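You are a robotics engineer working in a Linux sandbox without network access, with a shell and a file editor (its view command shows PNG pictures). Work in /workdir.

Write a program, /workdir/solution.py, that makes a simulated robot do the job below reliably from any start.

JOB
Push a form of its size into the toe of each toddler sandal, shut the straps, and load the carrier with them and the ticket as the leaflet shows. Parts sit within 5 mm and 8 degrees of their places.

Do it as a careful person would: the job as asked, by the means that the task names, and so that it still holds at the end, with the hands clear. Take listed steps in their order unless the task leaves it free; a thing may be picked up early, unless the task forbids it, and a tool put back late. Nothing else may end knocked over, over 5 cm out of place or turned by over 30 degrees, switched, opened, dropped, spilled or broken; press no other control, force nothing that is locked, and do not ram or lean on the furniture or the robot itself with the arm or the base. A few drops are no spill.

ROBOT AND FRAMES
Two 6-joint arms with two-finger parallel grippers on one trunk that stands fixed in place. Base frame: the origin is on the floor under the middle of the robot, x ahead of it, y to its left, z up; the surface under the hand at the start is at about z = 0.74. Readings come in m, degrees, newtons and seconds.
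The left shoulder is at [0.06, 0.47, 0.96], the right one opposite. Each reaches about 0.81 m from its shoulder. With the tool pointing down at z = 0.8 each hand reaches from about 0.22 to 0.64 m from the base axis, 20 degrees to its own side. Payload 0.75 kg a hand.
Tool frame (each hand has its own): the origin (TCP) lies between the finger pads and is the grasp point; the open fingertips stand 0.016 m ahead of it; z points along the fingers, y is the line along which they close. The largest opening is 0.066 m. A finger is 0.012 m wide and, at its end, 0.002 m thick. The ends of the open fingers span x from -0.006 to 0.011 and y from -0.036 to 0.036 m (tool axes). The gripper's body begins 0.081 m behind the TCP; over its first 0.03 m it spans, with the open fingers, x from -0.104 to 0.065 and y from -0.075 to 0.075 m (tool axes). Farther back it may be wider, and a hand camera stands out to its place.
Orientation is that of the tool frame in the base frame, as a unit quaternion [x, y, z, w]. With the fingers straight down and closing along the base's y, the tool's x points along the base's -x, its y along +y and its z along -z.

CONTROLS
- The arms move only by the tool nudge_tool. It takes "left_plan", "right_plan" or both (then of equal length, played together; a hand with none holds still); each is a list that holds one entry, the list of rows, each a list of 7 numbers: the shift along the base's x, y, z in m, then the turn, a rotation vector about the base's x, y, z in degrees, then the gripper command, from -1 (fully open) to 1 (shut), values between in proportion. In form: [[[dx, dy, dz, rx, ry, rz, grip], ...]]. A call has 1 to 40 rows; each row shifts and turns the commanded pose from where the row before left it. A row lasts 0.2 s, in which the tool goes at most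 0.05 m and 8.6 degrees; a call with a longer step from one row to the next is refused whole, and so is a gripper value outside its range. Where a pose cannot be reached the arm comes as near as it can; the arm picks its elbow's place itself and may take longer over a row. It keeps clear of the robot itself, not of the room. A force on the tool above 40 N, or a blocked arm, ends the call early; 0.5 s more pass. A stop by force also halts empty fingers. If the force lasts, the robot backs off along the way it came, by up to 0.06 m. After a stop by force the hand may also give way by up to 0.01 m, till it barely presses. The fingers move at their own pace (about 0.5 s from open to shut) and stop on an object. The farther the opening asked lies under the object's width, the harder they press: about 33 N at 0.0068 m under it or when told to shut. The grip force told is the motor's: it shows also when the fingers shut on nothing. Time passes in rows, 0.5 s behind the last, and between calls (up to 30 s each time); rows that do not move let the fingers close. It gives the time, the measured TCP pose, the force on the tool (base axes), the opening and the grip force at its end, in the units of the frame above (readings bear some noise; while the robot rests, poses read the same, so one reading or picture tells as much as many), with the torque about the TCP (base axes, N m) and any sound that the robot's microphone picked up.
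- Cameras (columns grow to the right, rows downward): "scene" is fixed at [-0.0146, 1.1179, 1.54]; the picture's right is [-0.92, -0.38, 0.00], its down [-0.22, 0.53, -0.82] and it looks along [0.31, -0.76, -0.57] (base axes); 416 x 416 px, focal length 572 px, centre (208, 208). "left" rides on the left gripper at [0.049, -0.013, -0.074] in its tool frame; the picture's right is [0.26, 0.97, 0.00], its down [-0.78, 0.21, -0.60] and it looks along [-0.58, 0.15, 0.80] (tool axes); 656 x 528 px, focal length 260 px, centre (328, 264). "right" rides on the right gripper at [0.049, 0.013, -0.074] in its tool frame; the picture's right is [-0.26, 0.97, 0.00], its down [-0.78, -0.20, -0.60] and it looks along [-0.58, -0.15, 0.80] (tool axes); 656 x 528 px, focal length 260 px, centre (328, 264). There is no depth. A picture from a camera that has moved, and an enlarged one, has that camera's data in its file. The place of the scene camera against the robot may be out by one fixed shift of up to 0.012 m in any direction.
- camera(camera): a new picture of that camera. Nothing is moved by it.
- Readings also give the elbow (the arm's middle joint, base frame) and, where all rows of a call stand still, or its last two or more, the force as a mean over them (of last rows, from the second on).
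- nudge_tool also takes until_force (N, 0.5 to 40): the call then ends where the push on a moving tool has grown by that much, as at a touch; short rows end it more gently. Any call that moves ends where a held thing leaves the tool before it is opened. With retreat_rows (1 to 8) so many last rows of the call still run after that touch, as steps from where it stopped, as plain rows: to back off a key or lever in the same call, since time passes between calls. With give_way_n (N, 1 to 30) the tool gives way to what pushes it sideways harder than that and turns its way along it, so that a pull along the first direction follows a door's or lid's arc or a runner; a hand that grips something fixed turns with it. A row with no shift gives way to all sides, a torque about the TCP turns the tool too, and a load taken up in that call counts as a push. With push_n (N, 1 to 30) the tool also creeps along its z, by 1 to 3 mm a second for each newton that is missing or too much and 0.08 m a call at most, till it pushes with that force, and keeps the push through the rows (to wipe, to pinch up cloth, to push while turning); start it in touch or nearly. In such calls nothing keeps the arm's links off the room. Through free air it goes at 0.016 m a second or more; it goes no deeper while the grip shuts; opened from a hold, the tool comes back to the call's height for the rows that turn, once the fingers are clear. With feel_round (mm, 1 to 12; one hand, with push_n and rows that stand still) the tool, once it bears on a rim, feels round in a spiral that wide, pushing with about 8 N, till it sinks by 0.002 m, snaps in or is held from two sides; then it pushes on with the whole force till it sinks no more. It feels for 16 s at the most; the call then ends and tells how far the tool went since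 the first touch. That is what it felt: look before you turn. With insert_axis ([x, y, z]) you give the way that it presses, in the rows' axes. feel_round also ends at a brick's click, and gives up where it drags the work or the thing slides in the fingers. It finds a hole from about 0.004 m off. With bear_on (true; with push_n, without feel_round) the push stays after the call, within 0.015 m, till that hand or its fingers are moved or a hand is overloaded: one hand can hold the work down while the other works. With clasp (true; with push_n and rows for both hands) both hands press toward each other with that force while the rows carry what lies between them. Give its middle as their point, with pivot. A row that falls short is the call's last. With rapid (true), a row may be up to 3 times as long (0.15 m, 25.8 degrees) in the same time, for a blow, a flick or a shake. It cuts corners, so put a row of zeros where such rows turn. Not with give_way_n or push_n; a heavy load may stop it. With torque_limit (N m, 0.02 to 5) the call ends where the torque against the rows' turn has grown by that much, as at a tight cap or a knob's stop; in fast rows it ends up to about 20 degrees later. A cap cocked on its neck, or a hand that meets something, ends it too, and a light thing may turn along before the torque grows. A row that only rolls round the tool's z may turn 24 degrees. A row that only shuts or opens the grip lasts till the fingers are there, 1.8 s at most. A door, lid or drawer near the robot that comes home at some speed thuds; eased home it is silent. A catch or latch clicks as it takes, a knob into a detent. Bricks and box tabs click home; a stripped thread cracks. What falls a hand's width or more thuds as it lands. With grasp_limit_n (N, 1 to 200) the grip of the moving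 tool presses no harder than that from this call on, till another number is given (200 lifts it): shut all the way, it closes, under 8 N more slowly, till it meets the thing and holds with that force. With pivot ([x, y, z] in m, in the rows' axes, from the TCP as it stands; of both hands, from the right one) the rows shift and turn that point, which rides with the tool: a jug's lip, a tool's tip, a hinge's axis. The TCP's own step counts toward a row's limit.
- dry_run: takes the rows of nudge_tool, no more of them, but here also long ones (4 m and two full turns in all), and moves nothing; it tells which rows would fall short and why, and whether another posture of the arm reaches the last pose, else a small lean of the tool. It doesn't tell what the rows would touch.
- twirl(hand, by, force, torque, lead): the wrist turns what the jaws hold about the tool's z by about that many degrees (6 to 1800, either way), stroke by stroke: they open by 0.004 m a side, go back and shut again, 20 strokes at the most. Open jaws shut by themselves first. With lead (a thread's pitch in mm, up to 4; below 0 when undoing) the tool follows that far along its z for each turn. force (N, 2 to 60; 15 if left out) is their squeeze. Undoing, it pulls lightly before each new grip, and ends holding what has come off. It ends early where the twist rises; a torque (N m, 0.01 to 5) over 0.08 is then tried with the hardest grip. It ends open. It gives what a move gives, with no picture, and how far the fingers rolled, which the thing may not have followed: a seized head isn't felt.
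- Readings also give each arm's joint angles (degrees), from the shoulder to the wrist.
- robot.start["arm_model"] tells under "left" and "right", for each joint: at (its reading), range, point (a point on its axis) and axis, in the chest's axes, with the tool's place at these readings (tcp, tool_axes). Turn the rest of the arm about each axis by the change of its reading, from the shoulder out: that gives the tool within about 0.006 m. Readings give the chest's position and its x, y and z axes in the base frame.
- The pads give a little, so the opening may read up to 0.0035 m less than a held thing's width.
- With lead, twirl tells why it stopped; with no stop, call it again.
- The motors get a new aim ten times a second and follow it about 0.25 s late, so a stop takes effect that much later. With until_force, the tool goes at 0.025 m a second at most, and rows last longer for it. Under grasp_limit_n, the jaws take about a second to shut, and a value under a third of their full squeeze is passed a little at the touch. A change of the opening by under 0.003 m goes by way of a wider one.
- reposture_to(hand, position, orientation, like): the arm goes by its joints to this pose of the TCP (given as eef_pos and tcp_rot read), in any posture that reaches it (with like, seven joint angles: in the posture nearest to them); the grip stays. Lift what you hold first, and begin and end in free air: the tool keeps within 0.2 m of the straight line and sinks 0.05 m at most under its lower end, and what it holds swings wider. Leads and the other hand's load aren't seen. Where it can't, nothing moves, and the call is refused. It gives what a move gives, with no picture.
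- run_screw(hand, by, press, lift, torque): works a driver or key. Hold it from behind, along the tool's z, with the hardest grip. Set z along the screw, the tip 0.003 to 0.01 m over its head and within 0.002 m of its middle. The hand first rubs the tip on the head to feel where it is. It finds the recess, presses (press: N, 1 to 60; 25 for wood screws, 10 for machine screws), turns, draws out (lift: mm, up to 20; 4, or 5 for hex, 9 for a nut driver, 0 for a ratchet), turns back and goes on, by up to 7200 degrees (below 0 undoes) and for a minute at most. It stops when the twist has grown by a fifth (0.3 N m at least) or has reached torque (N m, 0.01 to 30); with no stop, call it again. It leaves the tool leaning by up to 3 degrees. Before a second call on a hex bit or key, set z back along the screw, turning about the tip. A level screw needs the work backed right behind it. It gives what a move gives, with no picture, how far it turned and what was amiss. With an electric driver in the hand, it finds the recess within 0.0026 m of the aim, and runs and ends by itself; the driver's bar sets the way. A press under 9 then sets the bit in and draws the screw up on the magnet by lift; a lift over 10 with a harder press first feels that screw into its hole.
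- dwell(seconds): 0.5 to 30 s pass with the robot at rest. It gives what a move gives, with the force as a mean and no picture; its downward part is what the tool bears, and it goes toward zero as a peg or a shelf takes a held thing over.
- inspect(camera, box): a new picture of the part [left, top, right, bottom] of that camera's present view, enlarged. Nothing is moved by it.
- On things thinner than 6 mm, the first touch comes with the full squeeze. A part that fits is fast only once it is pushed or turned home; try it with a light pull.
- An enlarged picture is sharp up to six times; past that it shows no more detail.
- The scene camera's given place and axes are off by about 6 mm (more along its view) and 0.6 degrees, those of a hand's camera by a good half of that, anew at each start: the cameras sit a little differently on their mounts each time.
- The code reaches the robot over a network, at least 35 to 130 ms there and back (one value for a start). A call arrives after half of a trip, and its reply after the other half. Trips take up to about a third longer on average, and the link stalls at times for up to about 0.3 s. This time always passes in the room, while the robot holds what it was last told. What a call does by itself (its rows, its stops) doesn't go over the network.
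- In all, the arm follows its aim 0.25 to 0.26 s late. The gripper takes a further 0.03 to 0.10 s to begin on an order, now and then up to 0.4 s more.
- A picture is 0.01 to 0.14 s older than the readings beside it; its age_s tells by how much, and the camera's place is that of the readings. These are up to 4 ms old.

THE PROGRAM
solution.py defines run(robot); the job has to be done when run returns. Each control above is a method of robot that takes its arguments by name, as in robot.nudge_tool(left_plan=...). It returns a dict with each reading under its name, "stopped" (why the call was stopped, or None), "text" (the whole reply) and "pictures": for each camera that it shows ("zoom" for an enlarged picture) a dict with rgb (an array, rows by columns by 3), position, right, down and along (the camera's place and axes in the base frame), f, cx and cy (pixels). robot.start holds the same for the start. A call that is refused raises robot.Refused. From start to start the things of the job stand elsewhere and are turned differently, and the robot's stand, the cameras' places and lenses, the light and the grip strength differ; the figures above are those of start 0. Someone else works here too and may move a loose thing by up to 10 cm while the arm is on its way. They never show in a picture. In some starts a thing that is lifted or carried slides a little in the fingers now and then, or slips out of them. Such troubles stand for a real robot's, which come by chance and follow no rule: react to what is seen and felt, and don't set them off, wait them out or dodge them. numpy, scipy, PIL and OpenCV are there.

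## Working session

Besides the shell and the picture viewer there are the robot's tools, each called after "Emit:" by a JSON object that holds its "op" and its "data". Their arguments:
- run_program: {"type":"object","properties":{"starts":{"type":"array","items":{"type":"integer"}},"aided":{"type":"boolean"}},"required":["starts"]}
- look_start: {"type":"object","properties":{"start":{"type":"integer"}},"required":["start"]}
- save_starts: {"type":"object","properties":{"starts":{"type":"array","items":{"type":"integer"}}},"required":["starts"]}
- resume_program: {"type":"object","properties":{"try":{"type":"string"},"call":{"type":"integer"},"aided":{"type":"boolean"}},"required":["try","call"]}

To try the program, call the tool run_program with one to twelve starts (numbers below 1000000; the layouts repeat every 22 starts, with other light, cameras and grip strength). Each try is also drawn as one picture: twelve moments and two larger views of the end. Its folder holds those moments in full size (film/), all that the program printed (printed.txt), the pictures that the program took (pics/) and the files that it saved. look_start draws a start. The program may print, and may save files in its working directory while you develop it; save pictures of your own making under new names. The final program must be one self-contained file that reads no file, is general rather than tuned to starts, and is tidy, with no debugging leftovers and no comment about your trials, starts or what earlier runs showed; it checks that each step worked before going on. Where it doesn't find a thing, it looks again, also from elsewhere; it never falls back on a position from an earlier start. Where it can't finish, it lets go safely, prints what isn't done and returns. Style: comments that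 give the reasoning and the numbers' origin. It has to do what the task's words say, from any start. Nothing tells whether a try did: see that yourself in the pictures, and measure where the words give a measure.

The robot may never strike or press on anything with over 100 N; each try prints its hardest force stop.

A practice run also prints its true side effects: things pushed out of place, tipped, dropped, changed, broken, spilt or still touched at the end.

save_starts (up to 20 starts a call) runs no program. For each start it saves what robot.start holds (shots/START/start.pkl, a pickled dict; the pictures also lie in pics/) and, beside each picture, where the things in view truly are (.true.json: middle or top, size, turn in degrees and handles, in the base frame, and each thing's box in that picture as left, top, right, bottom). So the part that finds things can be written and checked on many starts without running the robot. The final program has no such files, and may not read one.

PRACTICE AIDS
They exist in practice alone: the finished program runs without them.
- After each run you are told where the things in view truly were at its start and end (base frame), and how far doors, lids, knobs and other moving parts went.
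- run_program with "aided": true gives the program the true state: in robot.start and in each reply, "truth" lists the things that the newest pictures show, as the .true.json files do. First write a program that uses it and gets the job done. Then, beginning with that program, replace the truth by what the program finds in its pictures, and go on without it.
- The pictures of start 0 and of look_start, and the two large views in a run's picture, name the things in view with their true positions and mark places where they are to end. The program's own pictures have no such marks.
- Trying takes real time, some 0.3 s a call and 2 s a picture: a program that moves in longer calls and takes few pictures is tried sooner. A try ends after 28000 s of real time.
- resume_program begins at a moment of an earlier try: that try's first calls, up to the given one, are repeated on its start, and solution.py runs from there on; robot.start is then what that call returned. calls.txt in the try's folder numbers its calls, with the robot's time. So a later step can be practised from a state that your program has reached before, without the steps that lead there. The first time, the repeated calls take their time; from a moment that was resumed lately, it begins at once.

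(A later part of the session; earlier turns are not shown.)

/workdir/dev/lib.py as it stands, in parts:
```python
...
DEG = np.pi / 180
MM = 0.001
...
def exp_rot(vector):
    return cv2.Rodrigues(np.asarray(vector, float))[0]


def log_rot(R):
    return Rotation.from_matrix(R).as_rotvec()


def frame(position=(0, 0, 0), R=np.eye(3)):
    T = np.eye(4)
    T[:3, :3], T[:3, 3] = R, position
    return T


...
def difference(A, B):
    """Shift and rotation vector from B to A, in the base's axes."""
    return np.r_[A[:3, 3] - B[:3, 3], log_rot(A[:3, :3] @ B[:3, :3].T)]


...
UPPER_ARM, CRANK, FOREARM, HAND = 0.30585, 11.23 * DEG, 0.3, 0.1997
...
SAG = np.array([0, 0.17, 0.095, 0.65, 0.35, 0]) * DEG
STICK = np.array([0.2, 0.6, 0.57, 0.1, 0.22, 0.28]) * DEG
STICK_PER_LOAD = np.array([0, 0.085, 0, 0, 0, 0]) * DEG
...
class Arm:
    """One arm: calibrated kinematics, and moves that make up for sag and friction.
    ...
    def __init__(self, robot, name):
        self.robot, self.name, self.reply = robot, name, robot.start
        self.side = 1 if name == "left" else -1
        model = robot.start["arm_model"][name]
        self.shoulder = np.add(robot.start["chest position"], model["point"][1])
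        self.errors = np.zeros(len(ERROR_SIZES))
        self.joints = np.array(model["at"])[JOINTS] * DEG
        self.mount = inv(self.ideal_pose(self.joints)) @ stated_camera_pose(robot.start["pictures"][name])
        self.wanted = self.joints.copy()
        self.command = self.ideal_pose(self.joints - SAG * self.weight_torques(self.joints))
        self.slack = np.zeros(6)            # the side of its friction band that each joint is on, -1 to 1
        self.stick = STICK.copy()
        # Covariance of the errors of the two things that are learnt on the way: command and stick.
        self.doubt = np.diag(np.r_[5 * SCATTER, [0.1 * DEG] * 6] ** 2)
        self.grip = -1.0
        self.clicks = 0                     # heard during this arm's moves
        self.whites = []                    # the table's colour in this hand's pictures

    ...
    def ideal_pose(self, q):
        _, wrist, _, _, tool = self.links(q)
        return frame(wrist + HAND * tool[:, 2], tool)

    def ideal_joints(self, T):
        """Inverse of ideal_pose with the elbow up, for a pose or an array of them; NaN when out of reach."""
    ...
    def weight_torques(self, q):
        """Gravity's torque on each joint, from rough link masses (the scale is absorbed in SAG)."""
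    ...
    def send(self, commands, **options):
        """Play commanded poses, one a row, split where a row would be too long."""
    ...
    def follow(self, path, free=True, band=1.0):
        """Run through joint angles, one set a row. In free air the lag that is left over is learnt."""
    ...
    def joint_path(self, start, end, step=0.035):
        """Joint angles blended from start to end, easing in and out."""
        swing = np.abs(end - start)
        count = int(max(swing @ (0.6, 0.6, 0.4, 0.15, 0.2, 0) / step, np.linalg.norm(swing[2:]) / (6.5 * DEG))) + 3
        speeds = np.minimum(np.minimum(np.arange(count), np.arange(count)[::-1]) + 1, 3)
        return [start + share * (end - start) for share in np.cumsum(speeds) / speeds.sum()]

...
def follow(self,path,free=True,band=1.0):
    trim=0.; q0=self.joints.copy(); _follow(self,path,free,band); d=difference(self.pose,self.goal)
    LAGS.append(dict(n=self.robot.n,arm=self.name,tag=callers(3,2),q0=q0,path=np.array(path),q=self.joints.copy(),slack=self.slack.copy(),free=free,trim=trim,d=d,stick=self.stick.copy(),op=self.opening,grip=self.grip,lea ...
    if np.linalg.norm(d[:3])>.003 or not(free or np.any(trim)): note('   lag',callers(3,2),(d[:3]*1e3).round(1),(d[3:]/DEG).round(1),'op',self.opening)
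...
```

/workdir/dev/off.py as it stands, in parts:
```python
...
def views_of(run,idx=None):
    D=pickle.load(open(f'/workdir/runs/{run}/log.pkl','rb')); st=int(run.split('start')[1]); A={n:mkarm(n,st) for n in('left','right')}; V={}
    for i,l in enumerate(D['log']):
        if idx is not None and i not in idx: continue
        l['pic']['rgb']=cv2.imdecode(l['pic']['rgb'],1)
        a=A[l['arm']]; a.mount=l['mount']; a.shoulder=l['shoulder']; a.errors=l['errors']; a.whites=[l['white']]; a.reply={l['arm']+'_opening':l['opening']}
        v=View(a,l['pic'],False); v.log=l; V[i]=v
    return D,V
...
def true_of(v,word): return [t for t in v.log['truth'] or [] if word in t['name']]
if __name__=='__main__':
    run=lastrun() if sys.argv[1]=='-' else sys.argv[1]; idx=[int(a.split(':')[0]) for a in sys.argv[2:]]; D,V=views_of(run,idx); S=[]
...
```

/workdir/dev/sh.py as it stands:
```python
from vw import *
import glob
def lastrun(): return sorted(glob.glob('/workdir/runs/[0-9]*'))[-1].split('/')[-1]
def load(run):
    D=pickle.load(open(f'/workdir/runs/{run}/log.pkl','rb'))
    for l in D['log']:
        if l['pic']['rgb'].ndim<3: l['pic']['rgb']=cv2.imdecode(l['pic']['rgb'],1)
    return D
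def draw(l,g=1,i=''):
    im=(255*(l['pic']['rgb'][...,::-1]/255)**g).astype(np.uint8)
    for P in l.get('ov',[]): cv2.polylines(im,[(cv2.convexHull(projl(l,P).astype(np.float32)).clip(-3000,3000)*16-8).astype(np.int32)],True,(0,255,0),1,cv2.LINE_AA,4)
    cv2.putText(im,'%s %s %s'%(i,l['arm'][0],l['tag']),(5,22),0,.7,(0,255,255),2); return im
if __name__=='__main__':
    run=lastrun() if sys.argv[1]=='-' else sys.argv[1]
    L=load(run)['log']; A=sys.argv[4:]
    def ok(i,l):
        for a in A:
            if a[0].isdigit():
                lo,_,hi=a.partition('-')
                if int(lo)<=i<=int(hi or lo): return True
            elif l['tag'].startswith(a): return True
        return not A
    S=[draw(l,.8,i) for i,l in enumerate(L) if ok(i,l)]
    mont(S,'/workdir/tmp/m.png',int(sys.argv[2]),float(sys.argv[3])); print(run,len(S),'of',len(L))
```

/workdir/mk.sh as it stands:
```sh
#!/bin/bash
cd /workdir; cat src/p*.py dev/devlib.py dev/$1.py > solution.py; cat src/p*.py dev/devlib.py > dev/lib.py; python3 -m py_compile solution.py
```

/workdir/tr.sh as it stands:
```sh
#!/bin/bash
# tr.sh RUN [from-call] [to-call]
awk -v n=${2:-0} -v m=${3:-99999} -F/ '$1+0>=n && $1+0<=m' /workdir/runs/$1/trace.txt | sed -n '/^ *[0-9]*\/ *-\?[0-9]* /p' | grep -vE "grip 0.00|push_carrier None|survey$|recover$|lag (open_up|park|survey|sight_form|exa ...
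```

```bash
cd /workdir && export OMP_NUM_THREADS=1 && cat dev/off.py && cat > dev/kf1.py <<'E'
import sys; sys.path.insert(0,'dev')
from lib import *
from off import *
np.set_printoptions(precision=2,suppress=True,linewidth=200)
def arm_of(log,name):
    l=next(e for e in log['log'] if e['arm']==name)
    a=Arm.__new__(Arm); a.name=name; a.side=1 if name=='left' else -1; a.shoulder=l['shoulder']; a.errors=l['errors']; return a
def series(run,name):
    log=pickle.load(open(f'runs/{run}/log.pkl','rb')); a=arm_of(log,name)
    L=[l for l in log['lags'] if l['arm']==name]; cp=np.zeros(3); CR=np.eye(3); out=[]
    for l in L:
        sent=a.ideal_pose(l['lead']) if not l['free'] else None
        out.append(l)
    return a,out
if __name__=='__main__':
    a,L=series('034_start2','left')
    for l in L:
        if 199<=l['n']<=206 or 108<l['n']<116: print(l['n'],l['path'][-1]/DEG,(l['q']-l['path'][-1])/DEG, difference(l['command'],a.ideal_pose(l['lead']))*np.repeat([1e3,1/DEG],3))
E
python3 dev/kf1.py
```

```text
from sh import *
from pl1 import world,mkarm,layout
def views_of(run,idx=None):
    D=pickle.load(open(f'/workdir/runs/{run}/log.pkl','rb')); st=int(run.split('start')[1]); A={n:mkarm(n,st) for n in('left','right')}; V={}
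    for i,l in enumerate(D['log']):
        if idx is not None and i not in idx: continue
        l['pic']['rgb']=cv2.imdecode(l['pic']['rgb'],1)
        a=A[l['arm']]; a.mount=l['mount']; a.shoulder=l['shoulder']; a.errors=l['errors']; a.whites=[l['white']]; a.reply={l['arm']+'_opening':l['opening']}
        v=View(a,l['pic'],False); v.log=l; V[i]=v
    return D,V
def thing_of(name,parts0):
    for t in [Sandal(24,1),Sandal(24,-1),Sandal(21,1),Sandal(21,-1),Form(24),Form(21),Ticket(),Stand(),Carrier()]:
        if t.parts[0].shape==parts0.shape and np.allclose(t.parts[0],parts0,atol=1e-5): return t
def named(n): return [t for t in [Sandal(24,1),Sandal(24,-1),Sandal(21,1),Sandal(21,-1),Form(24),Form(21),Ticket(),Stand(),Carrier()] if t.name==n][0]
def fit_thing(v,k=-1):
    F=v.log['fits']; name,p0,r=F[k][:3]
    if not name.startswith('is_'): return named(name).at(p0)
    start=sum({'is_pink':5,'is_yellow':5,'is_plate':2}.get(f[0],1) for f in F[:k])
    return thing_of(name,apply(inv(r[0]),v.log['ov'][start])).at(p0)
def edges_img(v,th,pose,reach=3,hiding=(),size=520,crop=True):
    R=[]; pixel=np.linalg.norm(v.pose[:3,3]-pose[:3,3])/v.focal
    for parts,colours in th.outlines:
        pts,px,nm=outline(v,[apply(pose,p) for p in parts],max(2*MM/pixel,2)); seen=lookup(v.fingers|covered(v,hiding,grow=int(v.focal/100)),px)==0; px,nm=px[seen],nm[seen]
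        if len(px): R.append((px,nm,*find_edges(v,px,nm,max(reach*MM/pixel,1.5),*colours)))
    allp=np.vstack([r[0] for r in R]) if R else np.array([[0,0],v.size]); lo,hi=allp.min(0)-15,allp.max(0)+15; k=size/(hi-lo).max(); M=np.array([[k,0,-k*lo[0]+k/2-.5],[0,k,-k*lo[1]+k/2-.5]])
    im=cv2.warpAffine((255*(v.log['pic']['rgb'][...,::-1]/255)**.8).astype(np.uint8),M,(size,size),flags=cv2.INTER_CUBIC)
    for r in R:
      for p,n,o,f in zip(*r):
        q=((p-lo)*k).astype(int).tolist(); cv2.circle(im,q,2 if f else 1,(0,200,0) if f and abs(o)*pixel<2.5*np.hypot(.4*MM,.4*pixel) else (0,0,255) if f else (255,128,0),-1)
        if f: cv2.line(im,q,((p+o*n-lo)*k).astype(int).tolist(),(0,255,255),1)
    return im
def true_of(v,word): return [t for t in v.log['truth'] or [] if word in t['name']]
if __name__=='__main__':
    run=lastrun() if sys.argv[1]=='-' else sys.argv[1]; idx=[int(a.split(':')[0]) for a in sys.argv[2:]]; D,V=views_of(run,idx); S=[]
    for a,i in zip(sys.argv[2:],idx):
        v=V[i]; k=int(a.split(':')[1]) if ':' in a else -1; f=v.log['fits'][k]; th=fit_thing(v,k); r=f[2]
        if os.environ.get('REFIT'): r=fit_outline([v],th,(9,6,4,2),*((th.play,v.tool) if v.log['tag'].startswith('sight_held') else (ON_TABLE,None)),f[3])
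        S.append(edges_img(v,th,r[0],hiding=f[3])); print(i,th.name,ps(f[1]),ps(r[0]),'%.2f %.2f'%r[1:])
    mont(S,'/workdir/tmp/m.png',3,1)
109 [39.78 40.11 70.95  0.88 53.1  50.95] [ 0.09  0.21 -0.05 -0.11  0.08  0.23] [-0.28 -0.07 -0.76  0.07  0.07  0.04]
110 [39.78 40.11 70.95  0.88 53.1  50.95] [ 0.05  0.18  0.37 -0.09 -0.51  0.18] [-0.19  0.08 -1.15  0.02  0.01  0.03]
111 [39.78 40.11 70.95  0.88 53.1  50.95] [ 0.06  0.16  0.19 -0.1  -0.21  0.2 ] [-0.32  0.09 -1.12  0.06  0.05  0.04]
112 [39.78 40.11 70.95  0.88 53.1  50.95] [ 0.03  0.05  0.05 -0.09 -0.07  0.17] [-0.08  0.02 -0.32  0.02  0.    0.04]
113 [39.4  43.07 72.87  1.14 48.24 50.31] [-0.03 -0.48  0.68 -0.02 -0.57 -0.45] [-0.09  0.28  0.68 -0.05 -0.16 -0.16]
114 [39.4  43.07 72.87  1.14 48.24 50.31] [-0.04 -0.36 -0.25  0.28  0.14 -0.36] [ 0.16 -0.18  0.61 -0.05 -0.04 -0.02]
115 [39.4  43.07 72.87  1.14 48.24 50.31] [-0.03 -0.29 -0.17  0.27  0.09 -0.35] [ 0.19 -0.31  0.93 -0.09 -0.05 -0.05]
199 [ 24.85  40.06  79.73 -11.07  77.58 150.65] [-0.05  0.29 -0.18 -0.03  0.11 -0.35] [ 0.03  0.19 -0.63  0.02  0.12 -0.11]
201 [ 53.19  62.93  33.56 -19.94  77.55  73.42] [-0.01  0.13 -0.04 -0.06  0.06  0.29] [ 0.    0.21 -0.48  0.03  0.01  0.12]
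203 [ 52.8   64.99  32.58 -18.5   77.15  72.78] [ 0.02  0.42 -0.43 -0.02 -0.12 -0.17] [ 0.16 -0.38 -0.81 -0.02 -0.02 -0.09]
204 [ 52.8   64.99  32.58 -18.5   77.15  72.78] [ 0.01  0.59 -2.53  0.09  1.82 -0.26] [ 0.1  -0.13  0.53 -0.01 -0.01  0.02]
205 [ 52.8   64.99  32.58 -18.5   77.15  72.78] [-0.    0.49 -1.39  0.09  0.78 -0.13] [ 0.39 -0.54  1.03 -0.06 -0.02  0.06]
```

```bash
cd /workdir && export OMP_NUM_THREADS=1 && cat > dev/kf1.py <<'E'
import sys; sys.path.insert(0,'dev')
from lib import *
np.set_printoptions(precision=2,suppress=True,linewidth=200)
def arm_of(log,name):
    l=next(e for e in log['log'] if e['arm']==name)
    a=Arm.__new__(Arm); a.name=name; a.side=1 if name=='left' else -1; a.shoulder=l['shoulder']; a.errors=l['errors']; return a
def series(run,name):
    """adds 'T': the command as summed from the rows (up to the initial offset)"""
    log=pickle.load(open(f'runs/{run}/log.pkl','rb')); a=arm_of(log,name)
    L=[l for l in log['lags'] if l['arm']==name]; dp=np.zeros(3); X=np.eye(3); stick=STICK.copy()
    for l in L:
        w=l['path'][-1]; load=a.weight_torques(w); lead=w-SAG*load+l['slack']*(stick+STICK_PER_LOAD*np.abs(load)); stick=l['stick']
        B=a.ideal_pose(lead); l['sent']=lead
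        l['T']=frame(B[:3,3]+dp,B[:3,:3]@X)
        dp=dp-(l['command'][:3,3]-B[:3,3]); X=l['command'][:3,:3].T@B[:3,:3]@X
        l['load']=a.weight_torques(l['q'])
    return a,L
def fit(a,L,show=False):
    F=[l for l in L if l['free']]
    T=np.array([l['T'] for l in F]); q=np.array([l['q'] for l in F]); load=np.array([l['load'] for l in F])
    last=np.array([l['path'][-1]-l['path'][max(len(l['path'])-3,0)] for l in F]); sl=np.array([l['slack'] for l in F])
    good=(np.abs(last)>0.3*DEG)&(np.abs(sl)>.99)&(np.sign(last)==sl)
    def cmd(x):
        U=T.copy(); U[:,:3,3]+=x[:3]*MM; U[:,:3,:3]=U[:,:3,:3]@exp_rot(x[3:6]*DEG); return a.ideal_joints(U)
    def res(x):
        r=(q-cmd(x))/DEG-x[12:18]*load+sl*(x[6:12]+x[18:24]*np.abs(load))
        return np.nan_to_num(r)
    x0=np.r_[np.zeros(6),STICK/DEG,SAG/DEG,STICK_PER_LOAD/DEG]
    x=least_squares(lambda x:np.r_[res(x)[good],(x-x0)*0.3],x0,loss='soft_l1',f_scale=.1).x
    r=res(x); print(a.name,len(F),'off',x[:6],'stick',x[6:12],'sag',x[12:18],'spl',x[18:],'\n    rms',np.array([np.sqrt(np.mean(r[good[:,k],k]**2)) for k in range(6)]),'mad',np.array([1.48*np.median(np.abs(r[good[:,k],k])) for k in range(6)]))
    return F,cmd(x),r,good,x
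if __name__=='__main__':
    for s in range(6):
        for n in 'left','right':
            a,L=series(f'034_start{s}',n); fit(a,L)
E
python3 dev/kf1.py
```

```text
left 111 off [ 1.77 -0.25  1.14 -0.01 -0.19  0.56] stick [0.15 0.96 0.11 0.28 0.5  0.09] sag [-0.    0.01  0.07 -3.6   2.65 -0.  ] spl [ 0.    0.05 -0.    0.42 -1.3   0.  ] 
    rms [0.71 1.28 1.11 1.07 1.91 0.74] mad [0.25 1.7  0.8  1.5  1.2  0.67]
right 47 off [-0.26 -0.01 -0.29  0.29  0.01 -0.09] stick [ 0.26  0.57  0.55 -0.08  0.05  0.21] sag [ 0.    0.21  0.11  0.51 -0.74  0.  ] spl [-0.    0.07 -0.15  0.15 -0.41  0.  ] 
    rms [0.12 0.15 0.27 0.22 0.21 0.26] mad [0.14 0.08 0.14 0.25 0.19 0.27]
left 173 off [-1.28  0.23 -1.98 -0.37  0.17  0.42] stick [ 0.14  0.56 -0.13  0.09  0.11  0.21] sag [ 0.    0.2   0.03  0.35  0.21 -0.  ] spl [0.   0.07 0.11 0.21 0.11 0.  ] 
    rms [0.19 0.2  0.44 0.29 0.33 0.28] mad [0.21 0.22 0.4  0.19 0.31 0.24]
right 150 off [-0.78 -0.19 -0.62  0.07  0.27 -0.22] stick [0.22 0.4  0.62 0.19 0.23 0.26] sag [ 0.    0.21  0.02  0.56  0.15 -0.  ] spl [-0.    0.09 -0.07 -0.05  0.01  0.  ] 
    rms [0.14 0.26 0.54 0.3  0.33 0.26] mad [0.13 0.25 0.46 0.14 0.27 0.21]
left 127 off [-0.56 -0.13 -2.16 -0.45  0.03  0.25] stick [ 0.1   0.74 -0.38  0.14  0.22  0.16] sag [0.   0.19 0.03 0.73 0.24 0.  ] spl [-0.    0.05  0.19 -0.18  0.14  0.  ] 
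    rms [0.14 0.2  0.34 0.27 0.24 0.22] mad [0.2  0.23 0.33 0.41 0.26 0.2 ]
right 105 off [ 0.69  1.14 -2.83  0.16  0.27 -0.11] stick [0.13 0.45 0.59 0.14 0.23 0.08] sag [0.   0.18 0.08 0.31 0.41 0.  ] spl [-0.    0.08 -0.03 -0.13  0.12  0.  ] 
    rms [0.09 0.21 0.38 0.2  0.27 0.25] mad [0.06 0.23 0.34 0.13 0.19 0.3 ]
left 51 off [ 0.26 -0.25 -1.08 -0.1   0.04  0.22] stick [ 0.15  0.58  0.67 -0.01  0.12  0.16] sag [ 0.    0.18  0.1   1.48 -0.26  0.  ] spl [-0.    0.09 -0.08  0.12  0.09  0.  ] 
    rms [0.05 0.22 0.24 0.16 0.19 0.17] mad [0.04 0.15 0.14 0.07 0.15 0.2 ]
right 52 off [ 0.46 -0.05 -1.15  0.16  0.35  0.08] stick [0.22 0.56 0.63 0.19 0.17 0.11] sag [-0.    0.17  0.1   0.61  0.39 -0.  ] spl [ 0.    0.06 -0.08 -0.05 -0.03  0.  ] 
    rms [0.12 0.13 0.34 0.15 0.14 0.18] mad [0.14 0.07 0.1  0.15 0.14 0.12]
left 178 off [ 1.95 -1.14 -3.27 -0.33  0.24  0.27] stick [0.09 0.18 1.04 0.09 0.12 0.11] sag [0.   0.16 0.11 0.35 0.29 0.  ] spl [-0.    0.13 -0.13 -0.24  0.3   0.  ] 
    rms [0.14 0.36 0.82 0.29 0.41 0.31] mad [0.12 0.28 0.87 0.25 0.3  0.32]
right 167 off [-0.01 -1.03 -1.42  0.27  0.25 -0.17] stick [0.2  0.69 0.53 0.19 0.04 0.16] sag [-0.    0.18  0.1   0.63  0.44  0.  ] spl [-0.    0.07 -0.06 -0.16  0.2   0.  ] 
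    rms [0.23 0.18 0.39 0.27 0.35 0.3 ] mad [0.23 0.16 0.35 0.24 0.34 0.27]
left 162 off [-1.16 -0.   -3.08 -0.2   0.18  0.27] stick [0.09 0.79 0.06 0.09 0.17 0.1 ] sag [ 0.    0.18  0.08  0.47  0.55 -0.  ] spl [ 0.    0.06  0.08 -0.26  0.16  0.  ] 
    rms [0.2  0.22 0.44 0.22 0.32 0.24] mad [0.05 0.21 0.35 0.13 0.28 0.24]
right 130 off [ 0.3   0.34 -1.88  0.15  0.23 -0.05] stick [0.16 0.53 0.48 0.4  0.24 0.16] sag [-0.    0.16  0.15  0.4  -0.42 -0.  ] spl [ 0.    0.06 -0.   -0.96 -0.42  0.  ] 
    rms [0.1  0.21 0.43 0.19 0.29 0.25] mad [0.07 0.16 0.34 0.22 0.3  0.27]
```

```bash
cd /workdir && export OMP_NUM_THREADS=1 && cat > dev/kf2.py <<'E'
from kf1 import *
a,L=series(sys.argv[1],sys.argv[2])
st=np.array([.15,.55,.5,.12,.2,.2])*DEG
for l in L:
    last=l['path'][-1]-l['path'][max(len(l['path'])-3,0)]
    good=(np.abs(last)>0.3*DEG)&(np.abs(l['slack'])>.99)&(np.sign(last)==l['slack'])
    if l['free'] and good[1] and good[2] and int(sys.argv[3])<l['n']<int(sys.argv[4]):
        c=l['q']-SAG*l['load']+l['slack']*(st+STICK_PER_LOAD*np.abs(l['load'])); C=a.ideal_pose(c); T=l['T']
        print(l['n'],l['tag'][:14].ljust(14),((C[:3,3]-T[:3,3])*1e3).round(1),(log_rot(T[:3,:3].T@C[:3,:3])/DEG).round(1),'wrist',(((C[:3,3]-HAND*C[:3,2])-(T[:3,3]-HAND*T[:3,2]))*1e3).round(1),'q',(l['q']/DEG).round(),good*1)
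E
python3 dev/kf2.py 034_start2 left 0 260
```

```text
3 calibrate<run  [ 0.1 -1.5 -2.9] [-0.3  0.3  0.3] wrist [ 1.1 -2.5 -2.9] q [  3. -26. 110.  -0.  96.   3.] [1 1 1 0 0 1]
7 first_sighting [-0.4  0.3 -4. ] [-0.7  0.5  0.3] wrist [ 1.2 -2.  -3.5] q [ 51.  32.  39. -11. 101.  48.] [1 1 1 0 0 1]
9 calibrate<run  [ 1.1 -0.6 -1.6] [-0.   0.   0.5] wrist [ 1.1 -0.6 -1.6] q [43. 52. 33. 10. 77. 43.] [1 1 1 1 1 1]
13 calibrate<run  [-0.8 -1.5 -3.1] [-0.3  0.3  0.2] wrist [-1.5 -0.3 -3.8] q [  61.   45.   53.  -31.   62. -121.] [1 1 1 1 1 1]
21 calibrate<run  [-1.2 -1.2 -2.9] [-0.3  0.2  0.4] wrist [-0.5 -2.1 -2.9] q [  3. -26. 110.  -1.  96.   1.] [1 1 1 0 1 0]
74 pick<fetch     [-1.7  0.  -5.2] [-0.3  0.4  0.2] wrist [-0.9 -1.4 -4.8] q [ 58.  50.  52. -15.  64.  46.] [0 1 1 1 1 1]
77 pick<fetch     [-0.3  1.  -5.9] [-0.8  0.6  0.1] wrist [ 0.7 -2.1 -5.3] q [ 57.  58.  46. -16.  62.  47.] [0 1 1 0 1 1]
80 pick<fetch     [ 0.  -1.4 -2.9] [-0.1 -0.1  0.3] wrist [-0.3 -1.7 -3. ] q [ 57.  56.  46. -16.  63.  46.] [0 1 1 0 1 1]
90 open_up<examin [-0.9 -1.  -0.8] [-0.3  0.2  0.1] wrist [ 0.1 -1.6 -0.4] q [ 48.  34.  76. -20.  64.  74.] [0 1 1 1 1 1]
96 pick<fetch     [-2.2 -1.9 -4.9] [-0.6 -0.2  0.4] wrist [-0.4 -2.9 -5.2] q [ 61.  47.  67. -16.  86. 142.] [0 1 1 0 1 1]
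107 insert_form<ru [-0.5 -0.5 -4.9] [-0.7  0.3  0.2] wrist [ 1.  -2.5 -4.1] q [39. 39. 69.  3. 56. 50.] [0 1 1 0 1 0]
109 insert_form<ru [-1.9 -1.3 -5.8] [-0.8  0.4  0.3] wrist [ 0.  -3.6 -4.9] q [40. 40. 71.  1. 53. 51.] [1 1 1 1 1 1]
116 insert_form<ru [ 0.7 -1.7 -0.4] [-0.   0.1  0.3] wrist [ 1.  -1.6 -0.4] q [40. 40. 71.  1. 53. 51.] [0 1 1 0 1 0]
117 put_down<recov [-0.8 -1.7 -4. ] [-0.3 -0.2  0.1] wrist [ 0.3 -2.5 -4.4] q [ 59.  49.  69. -17.  85. 145.] [0 1 1 0 1 1]
122 open_up<survey [ 0.6 -3.1 -1.7] [-0.   0.6  0.4] wrist [ 1.  -1.4 -0.8] q [ 60.  45.  59. -16.  99. 142.] [0 1 1 0 1 1]
141 pick<fetch     [-1.3  0.4 -3.3] [-0.3 -0.2  0.2] wrist [-0.4 -0.4 -3.6] q [ 60.  47.  66. -16.  87. 144.] [0 1 1 0 1 1]
150 insert_form<ru [-0.4  0.7 -5.6] [-0.7 -0.   0.1] wrist [-0.1 -1.5 -5. ] q [39. 39. 71.  4. 55. 48.] [0 1 1 0 1 1]
152 insert_form<ru [-1.   0.  -4.9] [-0.5  0.6  0.4] wrist [ 1.3 -1.2 -4.1] q [40. 39. 73.  2. 51. 50.] [1 1 1 1 1 1]
158 let_go<insert_ [ 0.8 -2.  -0.9] [-0.1 -0.2  0.4] wrist [ 0.2 -2.5 -0.9] q [40. 39. 73.  1. 51. 50.] [0 1 1 0 1 0]
159 open_up<sight_ [ 0.6 -1.2 -1.1] [-0.  -0.2  0.1] wrist [-0.2 -1.4 -1.3] q [40. 36. 70.  1. 56. 51.] [0 1 1 0 1 0]
167 push_form<run  [ 0.7  0.1 -6.2] [-0.2  0.   0.1] wrist [ 0.6  0.7 -6.2] q [  42.   45.   63.    3.   67. -135.] [0 1 1 0 1 0]
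168 push_form<run  [-1.3 -0.6 -5.5] [-0.3  0.1  0.3] wrist [-1.8  0.4 -5.6] q [  42.   46.   65.    3.   65. -136.] [0 1 1 0 1 0]
174 open_up<sight_ [ 0.7 -1.7 -1.5] [-0.7  0.3  0.3] wrist [-0.4  0.6 -2. ] q [  42.   42.   61.   -5.   67. -133.] [0 1 1 0 1 0]
181 shut_strap<run [-0.4 -0.4 -5.8] [-0.4  0.3  0.2] wrist [-1.2 -1.9 -5.3] q [ 42.  51.  49.   8.  51. -19.] [0 1 1 1 1 1]
182 shut_strap<run [ 0.8 -0.1 -4.3] [-0.4  0.3  0.2] wrist [ 0.2 -1.6 -3.8] q [ 42.  54.  51.   9.  46. -20.] [0 1 1 0 1 1]
184 shut_strap<run [-0.5 -2.9  0. ] [-0.4 -0.2  0.4] wrist [-2.  -3.  -0.5] q [ 34.  37.  79.  17.  37. -35.] [0 1 1 1 1 1]
185 open_up<examin [ 2.  -0.6  0.8] [-0.7 -0.1  0.2] wrist [-0.1 -1.7  0.5] q [ 34.  35.  77.  16.  40. -33.] [0 1 1 1 1 1]
193 pick<fetch     [-1.1 -0.5 -3.2] [-0.8 -0.   0.3] wrist [ 1.3  0.8 -3.3] q [ 26.  39.  75. -11.  84. 149.] [0 1 1 0 1 1]
201 put_down<seat  [ 0.5  0.1 -4.5] [-0.7 -0.   0. ] wrist [ 1.1 -2.1 -4.5] q [ 53.  63.  34. -20.  78.  74.] [0 1 1 0 1 1]
203 put_down<seat  [ 0.8 -1.2 -5.9] [-0.4 -0.1  0.4] wrist [ 1.1 -2.7 -5.9] q [ 53.  65.  32. -19.  77.  73.] [0 1 1 1 0 1]
207 put_down<recov [-2.2 -0.2 -4.5] [-1.  -0.3  0.3] wrist [ 1.2  0.7 -4.9] q [ 24.  39.  81. -10.  76. 150.] [0 1 1 0 1 1]
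213 let_go<put_dow [ 1.  -0.8 -0.3] [-0.5  0.3  0.1] wrist [2.  1.1 0.1] q [ 25.  38.  76. -10.  82. 150.] [0 1 1 0 1 0]
214 open_up<survey [ 1.6 -1.8 -0.9] [-0.5  0.4  0.2] wrist [ 2.5  0.2 -0.5] q [ 25.  36.  73. -10.  87. 149.] [0 1 1 0 1 1]
232 pick<fetch     [-1.9 -0.2 -1.7] [-0.4 -0.1  0.5] wrist [-0.4  0.1 -1.8] q [ 26.  39.  75. -11.  84. 150.] [0 1 1 0 1 1]
240 put_down<seat  [-2.9  0.3 -6.2] [-1.1  0.1  0.5] wrist [-1.4 -3.1 -6.1] q [ 53.  64.  33. -20.  78.  73.] [0 1 1 0 1 1]
242 put_down<seat  [-0.2 -0.5 -2.3] [-0.3 -0.   0.2] wrist [ 0.1 -1.4 -2.3] q [ 53.  66.  32. -19.  77.  73.] [0 1 1 1 0 1]
249 let_go<put_dow [-1.2 -1.5 -0.8] [-0.3 -0.   0. ] wrist [-1.  -2.5 -0.8] q [ 54.  62.  30. -19.  84.  72.] [1 1 1 0 1 0]
250 open_up<examin [-0.8 -0.5 -3.2] [-0.4  0.2  0.3] wrist [ 0.4 -1.6 -3. ] q [ 54.  62.  23. -19.  90.  70.] [0 1 1 0 1 1]
```

```bash
cd /workdir && export OMP_NUM_THREADS=1 && cat > dev/kf3.py <<'E'
from kf1 import *
a,L=series(sys.argv[1],sys.argv[2])
F,c,r,good,x=fit(a,[l for l in L if int(sys.argv[3])-60<l['n']<int(sys.argv[4])+60])
for l,ck in zip(F,c):
    if int(sys.argv[3])<=l['n']<=int(sys.argv[4]): print(l['n'],l['tag'][:14].ljust(14),'want',(l['path'][-1]/DEG)[1:5],'sent',(l['sent']/DEG)[1:5],'cmd',(ck/DEG)[1:5],'got',(l['q']/DEG)[1:5],len(l['path']))
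E
python3 dev/kf3.py 034_start2 left 200 207; python3 dev/kf3.py 034_start2 left 239 250; sed -n 200,207p runs/034_start2/calls.txt | cut -c1-400
```

```text
left 60 off [-0.13  0.48 -1.32 -0.43  0.12  0.12] stick [0.07 0.84 0.1  0.23 0.26 0.2 ] sag [-0.    0.21  0.03  0.66 -0.06 -0.  ] spl [-0.    0.04  0.06 -0.01 -0.14  0.  ] 
    rms [0.13 0.21 0.36 0.22 0.24 0.19] mad [0.19 0.19 0.24 0.08 0.23 0.18]
201 put_down<seat  want [ 62.93  33.56 -19.94  77.55] sent [ 62.49  32.8  -20.28  77.32] cmd [ 61.93  33.57 -20.15  77.06] got [ 63.06  33.53 -20.    77.61] 40
203 put_down<seat  want [ 64.99  32.58 -18.5   77.15] sent [ 64.54  31.81 -18.59  76.92] cmd [ 63.9   32.68 -18.44  76.61] got [ 65.41  32.15 -18.51  77.03] 3
204 move<put_down  want [ 64.99  32.58 -18.5   77.15] sent [ 62.2   32.49 -18.62  77.27] cmd [ 61.47  33.37 -18.45  77.08] got [ 65.58  30.05 -18.4   78.97] 1
205 move<put_down  want [ 64.99  32.58 -18.5   77.15] sent [ 62.2   32.49 -18.79  76.97] cmd [ 61.42  33.56 -18.63  76.65] got [ 65.47  31.2  -18.41  77.94] 1
207 put_down<recov want [ 39.19  81.1  -10.16  75.74] sent [ 38.93  81.2  -10.37  75.64] cmd [ 38.45  81.78 -10.38  75.36] got [39.08 81.47 -9.9  75.74] 41
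left 39 off [-1.14  0.25 -0.03 -0.44  0.06  0.24] stick [0.05 0.9  0.16 0.14 0.3  0.17] sag [-0.    0.23 -0.05  0.63  0.31  0.  ] spl [-0.    0.03  0.05  0.03 -0.24  0.  ] 
    rms [0.01 0.23 0.39 0.15 0.21 0.12] mad [0.02 0.18 0.26 0.07 0.24 0.12]
240 put_down<seat  want [ 63.61  32.37 -20.14  78.14] sent [ 63.16  32.37 -20.47  77.91] cmd [ 62.43  33.37 -20.39  77.57] got [ 63.59  32.79 -20.21  78.14] 42
242 put_down<seat  want [ 66.15  30.78 -19.39  78.11] sent [ 65.69  30.01 -19.5   78.03] cmd [ 64.89  31.01 -19.4   77.62] got [ 65.65  31.52 -19.31  77.46] 3
243 move<put_down  want [ 66.15  30.78 -19.39  78.11] sent [ 65.36  30.11 -19.69  78.23] cmd [ 64.75  30.81 -19.62  78.08] got [ 65.76  31.   -19.2   77.95] 1
244 move<put_down  want [ 66.15  30.78 -19.39  78.11] sent [ 65.36  30.11 -19.69  78.23] cmd [ 64.88  30.76 -19.68  78.12] got [ 66.51  29.66 -19.2   78.73] 1
245 move<put_down  want [ 66.15  30.78 -19.39  78.11] sent [ 63.36  30.68 -19.69  77.93] cmd [ 62.76  31.71 -19.76  77.6 ] got [ 66.58  30.92 -19.49  78.1 ] 1
246 move<put_down  want [ 66.15  30.78 -19.39  78.11] sent [ 63.36  30.11 -19.53  77.98] cmd [ 62.72  31.12 -19.58  77.65] got [ 66.47  30.63 -19.4   78.  ] 1
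249 let_go<put_dow want [ 61.95  29.4  -19.2   83.78] sent [ 58.85  28.64 -19.31  83.96] cmd [ 58.21  29.41 -19.35  83.84] got [ 61.87  29.58 -19.3   83.76] 9
250 open_up<examin want [ 62.68  22.07 -19.09  90.04] sent [ 62.24  21.31 -19.2   90.21] cmd [ 61.42  22.43 -19.18  89.89] got [ 62.23  22.96 -18.9   89.6 ] 3
200 575.0 s nudge_tool
201 575.8 s nudge_tool
202 575.9 s camera
203 577.4 s nudge_tool
204 578.4 s nudge_tool
205 579.5 s nudge_tool
206 588.1 s nudge_tool
207 589.1 s nudge_tool
```

```bash
cd /workdir && cat > dev/e17.py <<'E'
def run(robot):
    a=Arm(robot,'left')
    for q2 in 25,32,45:
        q=np.array([50,52-(q2-25)*.6,q2,-15,75,70])*DEG
        a.follow(a.joint_path(a.wanted,q),free=False); c=q.copy()
        a.send([a.ideal_pose(c)]*10)
        for name,dq,rows in [('sh-',(0,-2.3,0,0,0,0),1),('sh+',(0,2.3,0,0,0,0),1),('sh-',(0,-2.3,0,0,0,0),6),('sh+',(0,2.3,0,0,0,0),6),('el+',(0,-2,4,0,-2,0),2),('el-',(0,2,-4,0,2,0),2)]:
            c0=c; c=c+np.array(dq)*DEG; out=[(a.joints-c0)[[1,2,4]]/DEG]
            a.send([a.ideal_pose(c0+(c-c0)*(k+1)/rows) for k in range(rows)]); out.append((a.joints-c)[[1,2,4]]/DEG)
            for k in range(3): a.send([a.command]); out.append((a.joints-c)[[1,2,4]]/DEG)
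            print(q2,name,rows,*[o.round(1) for o in out])
E
./mk.sh e17
```

```text
(no output)
```

Emit:
{"op": "run_program", "data": {"starts": [2]}}

```text
start 2: the program ran to its end; ended at 84 s after 78 calls; force stops 0; side effects: none; picture: runs/035_start2/film.png
truly, at the start (base frame, m): sandal carrier middle [0.542, -0.053, 0.754], turned -85.0 degrees; pink left toddler sandal middle [0.431, -0.451, 0.77], turned 155.0 degrees; large toe form middle [0.343, 0.112, 0.757], turned -10.0 degrees; pink right toddler sandal middle [0.493, 0.367, 0.77], turned 19.0 degrees; large toe form middle [0.32, -0.16, 0.757], turned -83.0 degrees; yellow left toddler sandal middle [0.573, -0.482, 0.767], turned 169.0 degrees; small toe form middle [0.316, -0.049, 0.756], turned 147.0 degrees; yellow right toddler sandal middle [0.337, 0.32, 0.767], turned -171.0 degrees; small toe form middle [0.324, -0.27, 0.756], turned 150.0 degrees; lot ticket middle [0.676, -0.394, 0.785], turned -67.0 degrees; pink left toddler sandal strap middle [0.367, -0.438, 0.797], turned to 95.1 degrees (shut 0.0, open 125.0); yellow left toddler sandal strap middle [0.515, -0.485, 0.791], turned to 95.1 degrees (shut 0.0, open 125.0); yellow right toddler sandal strap middle [0.395, 0.316, 0.79], turned to 95.1 degrees (shut 0.0, open 125.0); pink right toddler sandal strap middle [0.428, 0.361, 0.796], turned to 95.1 degrees (shut 0.0, open 125.0); ticket stand middle [0.676, -0.394, 0.752], turned -67.0 degrees
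truly, at the end (base frame, m): sandal carrier middle [0.542, -0.053, 0.754], turned -85.0 degrees; pink left toddler sandal middle [0.431, -0.451, 0.77], turned 155.0 degrees; large toe form middle [0.343, 0.112, 0.757], turned -10.0 degrees; pink right toddler sandal middle [0.493, 0.367, 0.77], turned 19.0 degrees; large toe form middle [0.32, -0.16, 0.757], turned -83.0 degrees; yellow left toddler sandal middle [0.573, -0.482, 0.767], turned 169.0 degrees; small toe form middle [0.316, -0.049, 0.756], turned 147.0 degrees; yellow right toddler sandal middle [0.337, 0.32, 0.767], turned -171.0 degrees; small toe form middle [0.324, -0.27, 0.756], turned 150.0 degrees; lot ticket middle [0.676, -0.394, 0.785], turned -67.0 degrees; pink left toddler sandal strap middle [0.367, -0.438, 0.797], turned to 95.1 degrees (shut 0.0, open 125.0); leaflet middle [0.787, 0.022, 0.873], turned -88.0 degrees; yellow right toddler sandal strap middle [0.395, 0.316, 0.79], turned to 95.1 degrees (shut 0.0, open 125.0); yellow left toddler sandal strap middle [0.515, -0.485, 0.791], turned to 95.1 degrees (shut 0.0, open 125.0); pink right toddler sandal strap middle [0.428, 0.361, 0.796], turned to 95.1 degrees (shut 0.0, open 125.0); ticket stand middle [0.676, -0.394, 0.752], turned -67.0 degrees
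truly, parts that move: pink left toddler sandal strap turns from 0 (shut) to 125 (open) degrees: 95.1 at the start, 95.1 to 95.1 on the way, 95.1 at the end; yellow left toddler sandal strap turns from 0 (shut) to 125 (open) degrees: 95.1 at the start, 95.1 to 95.1 on the way, 95.1 at the end; yellow right toddler sandal strap turns from 0 (shut) to 125 (open) degrees: 95.1 at the start, 95.1 to 95.1 on the way, 95.1 at the end; pink right toddler sandal strap turns from 0 (shut) to 125 (open) degrees: 95.1 at the start, 95.1 to 95.1 on the way, 95.1 at the end
25 sh- 1 [ 2.  -1.4  0.9] [ 4.4 -3.2  2. ] [ 4.5 -3.6  2.2] [ 4.7 -4.   2.4] [ 4.4 -3.7  2.2]
25 sh+ 1 [ 4.4 -3.7  2.2] [ 2.8 -3.9  2.5] [ 2.9 -4.   2.5] [ 2.9 -4.   2.5] [ 2.6 -3.5  2.1]
25 sh- 6 [ 2.6 -3.5  2.1] [ 4.  -1.   0.9] [ 4.2 -1.5  1.2] [ 3.8 -0.7  0.7] [ 4.  -1.3  1. ]
25 sh+ 6 [ 4.  -1.3  1. ] [ 2.4 -2.7  1.8] [ 2.6 -3.2  2. ] [ 2.4 -2.7  1.7] [ 2.8 -3.6  2.2]
25 el+ 2 [ 2.8 -3.6  2.2] [ 3.8 -0.7  0.7] [ 3.7 -0.9  0.8] [ 3.5 -0.5  0.6] [ 3.5 -0.6  0.6]
25 el- 2 [ 3.5 -0.6  0.6] [ 1.9 -1.   0.8] [ 1.7 -0.9  0.7] [ 1.6 -0.5  0.4] [ 1.6 -0.5  0.4]
32 sh- 1 [0.7 0.4 0.1] [2.9 0.4 0.1] [ 2.8  0.7 -0. ] [2.8 0.5 0.1] [2.8 0.4 0.2]
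32 sh+ 1 [2.8 0.4 0.2] [ 0.5  1.  -0.3] [ 0.6  1.  -0.3] [ 0.4  1.4 -0.5] [ 0.4  1.4 -0.6]
32 sh- 6 [ 0.4  1.4 -0.6] [ 3.2 -0.3  0.6] [ 3.1 -0.1  0.4] [2.8 0.4 0.1] [2.9 0.1 0.3]
32 sh+ 6 [2.9 0.1 0.3] [ 0.9 -0.2  0.2] [ 0.9 -0.1  0.2] [0.8 0.1 0.1] [0.8 0.2 0. ]
32 el+ 2 [0.8 0.2 0. ] [2.9 0.2 0. ] [ 2.8  0.4 -0.1] [3.  0.1 0.1] [ 2.8  0.4 -0.1]
32 el- 2 [ 2.8  0.4 -0.1] [ 0.8  0.7 -0.3] [ 0.9  0.7 -0.3] [ 0.9  0.7 -0.3] [ 0.8  0.8 -0.4]
45 sh- 1 [ 1.1 -0.4  0.4] [ 3.4 -0.7  0.9] [ 3.4 -0.7  0.9] [ 3.4 -0.8  0.9] [ 3.5 -1.   1.1]
45 sh+ 1 [ 3.5 -1.   1.1] [ 1.1 -0.6  0.5] [ 1.1 -0.6  0.6] [ 1.1 -0.5  0.6] [ 1.  -0.1  0.2]
45 sh- 6 [ 1.  -0.1  0.2] [ 3.4 -0.3  0.5] [ 3.5 -0.4  0.5] [ 3.3 -0.2  0.3] [ 3.3 -0.3  0.4]
45 sh+ 6 [ 3.3 -0.3  0.4] [1.  0.3 0. ] [1.  0.2 0.2] [1.  0.2 0.1] [1.  0.2 0.1]
45 el+ 2 [1.  0.2 0.1] [ 2.9 -0.3  0.5] [ 3.  -0.2  0.5] [ 3.  -0.2  0.5] [2.7 0.2 0.1]
45 el- 2 [2.7 0.2 0.1] [ 1.  -0.1  0.6] [0.9 0.1 0.4] [1.  0.  0.4] [ 1.1 -0.2  0.6]
```

```bash
cd /workdir && for s in 0 1 2 3 4 5; do echo "== $s"; awk '/pick .* form|grip 0.0[2-9]|grip 0.00/ && !/sandal/ {print} /sight_held<insert_form|FAIL|thud|lag pick/ {print}' runs/034_start$s/trace.txt | awk '/pick .* form/{f=1} f' | grep -v "grip 0.00[2-9]" | sed -e 's/^ *\([0-9]*\)\/ *[0-9]* */\1 /; s/fit sight_held<insert_form form 2. d//; s/ | / /; s/share.*//; s/ r-\?180.0//; s/grip 0.0/g/' | tr '\n' ';' | sed -e 's/;\([0-9]* pick\)/\n\1/g; s/;[0-9]* /; /g' | cut -c1-260; echo; done
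```

```text
== 0
118 pick left form 24 (-3.5 0.0 19.9 y180.0 p25.0); g48; g48; g48;  (-0.3 0.3 -1.8 y-2.3 p0.7 r1.0) ; FAIL the left arm was stopped: stopped in row 16 (left hand): the held thing left the tool; the commanded pose is now the measured one; g365
145 pick left form 24 (-3.5 0.0 19.9 y180.0 p25.0); lag pick<fetch [-1.8  1.2 -2.8] [0.3 0.4 0. ] op 0.0658; g486; g486; g486;  (-0.7 -0.3 -2.1 y-2.0 p0.8 r0.5) ; FAIL the left arm was stopped: stopped in row 39 (left hand): the held thing left the tool; the c
189 pick left form 24 (-3.5 0.0 19.9 y180.0 p25.0); g482; g482; g482;  (-0.8 2.0 -1.9 y-2.3 p1.3 r2.9) ; SOUND heard: thud; FAIL the left arm was stopped: stopped in row 15 (left hand): the held thing left the tool; the commanded pose is now the measured one; 

== 1
90 pick left form 24 (-3.5 0.0 19.9 y180.0 p25.0); g483; g483; g483;  (0.9 -2.1 -0.8 y1.9 p0.1 r-2.1) ; g482;  (0.0 -0.7 0.5 y-1.7 p-0.3 r1.2) ; g482
177 pick right form 24 (-6.0 0.0 19.8 y-0.0 p20.0); g477; g477; g477
193 pick left form 24 (-8.2 0.0 19.4 y180.0 p40.0); g484; g486; g486;  (0.4 -0.1 -1.5 y-1.5 p1.2 r-0.1) ; g486;  (1.3 0.1 -0.1 y-0.4 p-0.5 r-0.6) ; g477
298 pick left form 21 (-4.7 0.0 19.9 y180.0 p30.0); g424; g424; g424;  (1.5 -1.3 -0.6 y0.0 p-0.8 r-0.7) ; g424;  (-0.4 -0.3 -0.7 y-1.3 p1.2 r0.7) ; g424
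403 pick right form 21 (-4.7 0.0 19.9 y180.0 p30.0); g43; g43; g43;  (1.1 -0.3 1.1 y1.8 p-1.4 r-1.1) ; g431;  (-1.4 0.9 -2.7 y1.2 p4.0 r1.2) ; FAIL something is in the way of the right hand; g431
450 pick right form 21 (-4.7 0.0 19.9 y180.0 p30.0); lag pick<fetch [2.1 1.6 2.1] [ 0.4 -0.6  0.1] op 0.0599; g426; g426; g426;  (0.8 0.3 2.1 y0.2 p-2.4 r0.5) ; g426;  (-1.1 1.4 -3.5 y0.6 p4.4 r1.0) ; g428; lag pick<load_ticket [-2.9 -1.  -4.9] [0.  0.7 0.2] o

== 2
95 pick left form 24 (-3.5 0.0 19.9 y180.0 p25.0); lag pick<fetch [-0.8  2.5 -2. ] [0.4 0.2 0. ] op 0.0657; lag pick<fetch [ 0.9 -1.   2.8] [-0.2 -0.3 -0.2] op 0.0657; g491; g491; g491;  (0.7 0.2 -1.0 y-2.7 p1.3 r0.1) ; g491;  (0.4 -0.4 -1.8 y-0.1 p1.3 r-0.9) 
138 pick left form 24 (-3.5 0.0 19.9 y180.0 p25.0); lag pick<fetch [ 2.1 -2.9  1.1] [-0.5 -0.2 -0.1] op 0.0644; g501; g501; g501;  (0.8 0.0 -0.3 y-1.7 p1.1 r0.7) ; g499;  (-0.7 -0.4 -1.5 y-0.3 p2.1 r-0.6) ; g499; FAIL something is in the way of the left hand
277 pick right form 24 (-6.6 0.0 19.7 y180.0 p35.0); g494; g494; g494;  (2.1 1.2 -0.2 y-2.1 p-0.9 r2.8) ; g494;  (0.4 1.3 -1.6 y0.5 p1.6 r1.3) ; g494
348 pick right form 21 (-5.3 0.0 18.4 y-0.0 p-20.0); g417; g417; g417;  (-0.8 -0.1 -1.1 y0.1 p-2.6 r-1.0) ; g417;  (0.1 -0.0 -0.3 y-0.4 p2.7 r0.6) ; g416; FAIL the form 21 is not between the fingers; g413; SOUND heard: thud
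379 pick right form 21 (-5.3 0.0 18.4 y-0.0 p-20.0); lag pick<fetch [-1.  -0.4 -2.9] [-0.1  0.1  0. ] op 0.0589; g414; FAIL the form 21 is not between the fingers
423 pick right form 21 (-5.3 0.0 18.4 y-0.0 p-20.0); g418; g418; g418;  (-1.0 0.5 -1.4 y-0.7 p-2.3 r-0.4) ; g414; FAIL the form 21 is not between the fingers; SOUND heard: thud;

== 3

== 4
91 pick left form 24 (-3.5 0.0 19.9 y180.0 p25.0); g499; g499; g499;  (1.6 -1.4 -2.2 y-1.6 p0.6 r-0.6) ; g498;  (1.3 -0.7 -1.6 y-0.9 p0.4 r-0.8) ; g498; lag pick<fetch [-1.4  2.4 -1.8] [0.3 0.2 0.1] op 0.0659
193 pick right form 24 (-2.0 0.0 19.8 y180.0 p20.0); lag pick<fetch [-1.6 -2.2 -2.8] [-0.1  0.2  0.2] op 0.0663; FAIL something is in the way of the right hand
216 pick right form 24 (-2.0 0.0 19.8 y180.0 p20.0); g494; g494; g491
238 pick left form 24 (-6.6 0.0 19.7 y180.0 p35.0); g48; g48; g48;  (1.9 -1.9 -1.2 y-0.0 p1.4 r-3.0) ; g48;  (0.1 -0.4 -0.3 y-1.6 p1.3 r0.5) ; g474; lag pick<fetch [-2.7  2.7 -2.4] [0.4 0.6 0. ] op 0.0259
347 pick left form 21 (-4.7 0.0 19.9 y180.0 p30.0); g434; g434; g434;  (0.5 0.7 -1.3 y-2.3 p1.5 r1.3) ; g434;  (2.2 0.2 -1.3 y0.7 p-1.8 r0.7) ; g433
454 pick right form 21 (-4.7 0.0 19.9 y180.0 p30.0); g438; g439; g439;  (1.1 1.9 -1.5 y1.0 p1.3 r2.1) ; g439;  (0.5 0.5 -0.6 y1.1 p0.6 r-0.2) ; g438; FAIL no hand can bring the ticket to its holder; lag pick<load_ticket [-2.7 -0.3 -6.2] [ 0.   0.5 -0. ] op 0.0

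== 5
110 pick left form 24 (-3.5 0.0 19.9 y180.0 p25.0); g495; g495; g495;  (0.8 -2.5 -1.3 y0.3 p0.7 r-1.9) ; g493;  (-0.3 -0.2 0.1 y-0.3 p0.1 r0.9) ; g492; lag pick<fetch [ 2.9 -0.7  0.6] [-0.2 -0.4 -0. ] op 0.0033; lag pick<fetch [-1.  -0.6 -3.4] [0.3 0.4 0.2] op
215 pick right form 24 (-2.0 0.0 19.8 y180.0 p20.0); g491; g491; g491
228 pick left form 24 (-8.2 0.0 19.4 y180.0 p40.0); g49; g49; g49;  (1.5 -0.3 -0.4 y-0.0 p0.1 r-0.1) ; g49;  (0.2 0.2 -0.3 y0.5 p0.2 r-0.0) ; g49
334 pick left form 21 (-6.2 0.0 19.7 y180.0 p35.0); g445; g445; g445;  (1.8 0.4 1.4 y-2.7 p-2.3 r1.4) ; g443;  (-3.2 -0.6 -2.6 y2.7 p7.5 r-1.6) ; g431
441 pick right form 21 (-4.7 0.0 19.9 y180.0 p30.0); g446; g446; g446;  (1.6 2.7 -0.7 y1.9 p0.5 r2.7) ; g446;  (0.8 0.3 -0.4 y-0.4 p-2.9 r-0.3) ; g446; FAIL no hand can bring the ticket to its holder; FAIL no hand can bring the ticket to its holder; FAIL no ha
```

```bash
cd /workdir && ./tr.sh 034_start0 110 260 | cut -c1-170; cat runs/034_start0/calls.txt | sed -n 126,132p
```

```text
 118/ 27 sight examine sandal 24 L d (1.1 -0.7 2.3 y0.5 p-0.1 r0.2) score 1.55 1.55
 118/ 27 strap 100 [98.0]
 118/ 27 off (0.8 -0.8 2.3 y0.5 p-0.1 r0.2)
 118/ 27 ## put a form into the sandal 24 L
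 118/ 27 insert_form sandal 24 L
 118/ 27 pick left form 24 (-3.5 0 19.9 y180.0 p25.0 r180.0)
 121/ 28 sight pick form 24 d (-1.5 0.4 0 y-0.1 p0.0 r0) score 1.05 1.07
 126/ 28 grip 0.048
 127/ 28 grip 0.048
 128/ 29 fit sight_held<insert_form form 24 d (-0.3 0.3 -1.8 y-2.3 p0.7 r1.0) share 0.64 len 0.25
 129/ 29 STOP stopped in row 16 (left hand): the held thing left the tool; the commanded pose is now the measured one
 129/ 29 FAIL the left arm was stopped: stopped in row 16 (left hand): the held thing left the tool; the commanded pose is now the measured one
 129/ 29 grip 0.0365
 145/ 35 ## put a form into the sandal 24 L
 145/ 35 insert_form sandal 24 L
 145/ 35 pick left form 24 (-3.5 0 19.9 y180.0 p25.0 r180.0)
 148/ 36 sight pick form 24 d (-2.0 0.4 0 y1.0) score 1.17 1.17
 154/ 36 grip 0.0486
 155/ 36 grip 0.0486
 156/ 37 fit sight_held<insert_form form 24 d (-0.7 -0.3 -2.1 y-2.0 p0.8 r0.5) share 0.84 len 0.25
 157/ 37 STOP stopped in row 39 (left hand): the held thing left the tool; the commanded pose is now the measured one
 157/ 37 FAIL the left arm was stopped: stopped in row 39 (left hand): the held thing left the tool; the commanded pose is now the measured one
 157/ 37 grip 0.0402
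 189/ 49 ## put a form into the sandal 24 L
 189/ 49 insert_form sandal 24 L
 189/ 49 pick left form 24 (-3.5 0 19.9 y180.0 p25.0 r180.0)
 191/ 50 sight pick form 24 d (-1.5 0.1 0 y-1.9) score 1.11 1.08
 195/ 50 grip 0.0482
 196/ 50 grip 0.0482
 197/ 51 fit sight_held<insert_form form 24 d (-0.8 2.0 -1.9 y-2.3 p1.3 r2.9) share 0.68 len 0.26
 198/ 51 SOUND heard: thud
 198/ 51 STOP stopped in row 15 (left hand): the held thing left the tool; the commanded pose is now the measured one
 198/ 51 FAIL the left arm was stopped: stopped in row 15 (left hand): the held thing left the tool; the commanded pose is now the measured one
 198/ 51 grip 0.0367
 229/ 63 ## seat the sandal 24 R
 229/ 63 seat sandal 24 R
 229/ 63 pick left sandal 24 R (-46.3 30.7 45.1 y-165.0 p20.0 r-180.0)
 232/ 64 sight pick sandal 24 R d (0.8 1.3 0 y0.4) score 1.17 1.17
 236/ 64 FAIL something is in the way of the left hand
126 368.2 s nudge_tool
127 370.0 s nudge_tool
128 370.1 s camera
129 373.9 s nudge_tool
130 375.4 s nudge_tool
131 384.0 s nudge_tool
132 384.1 s camera
```

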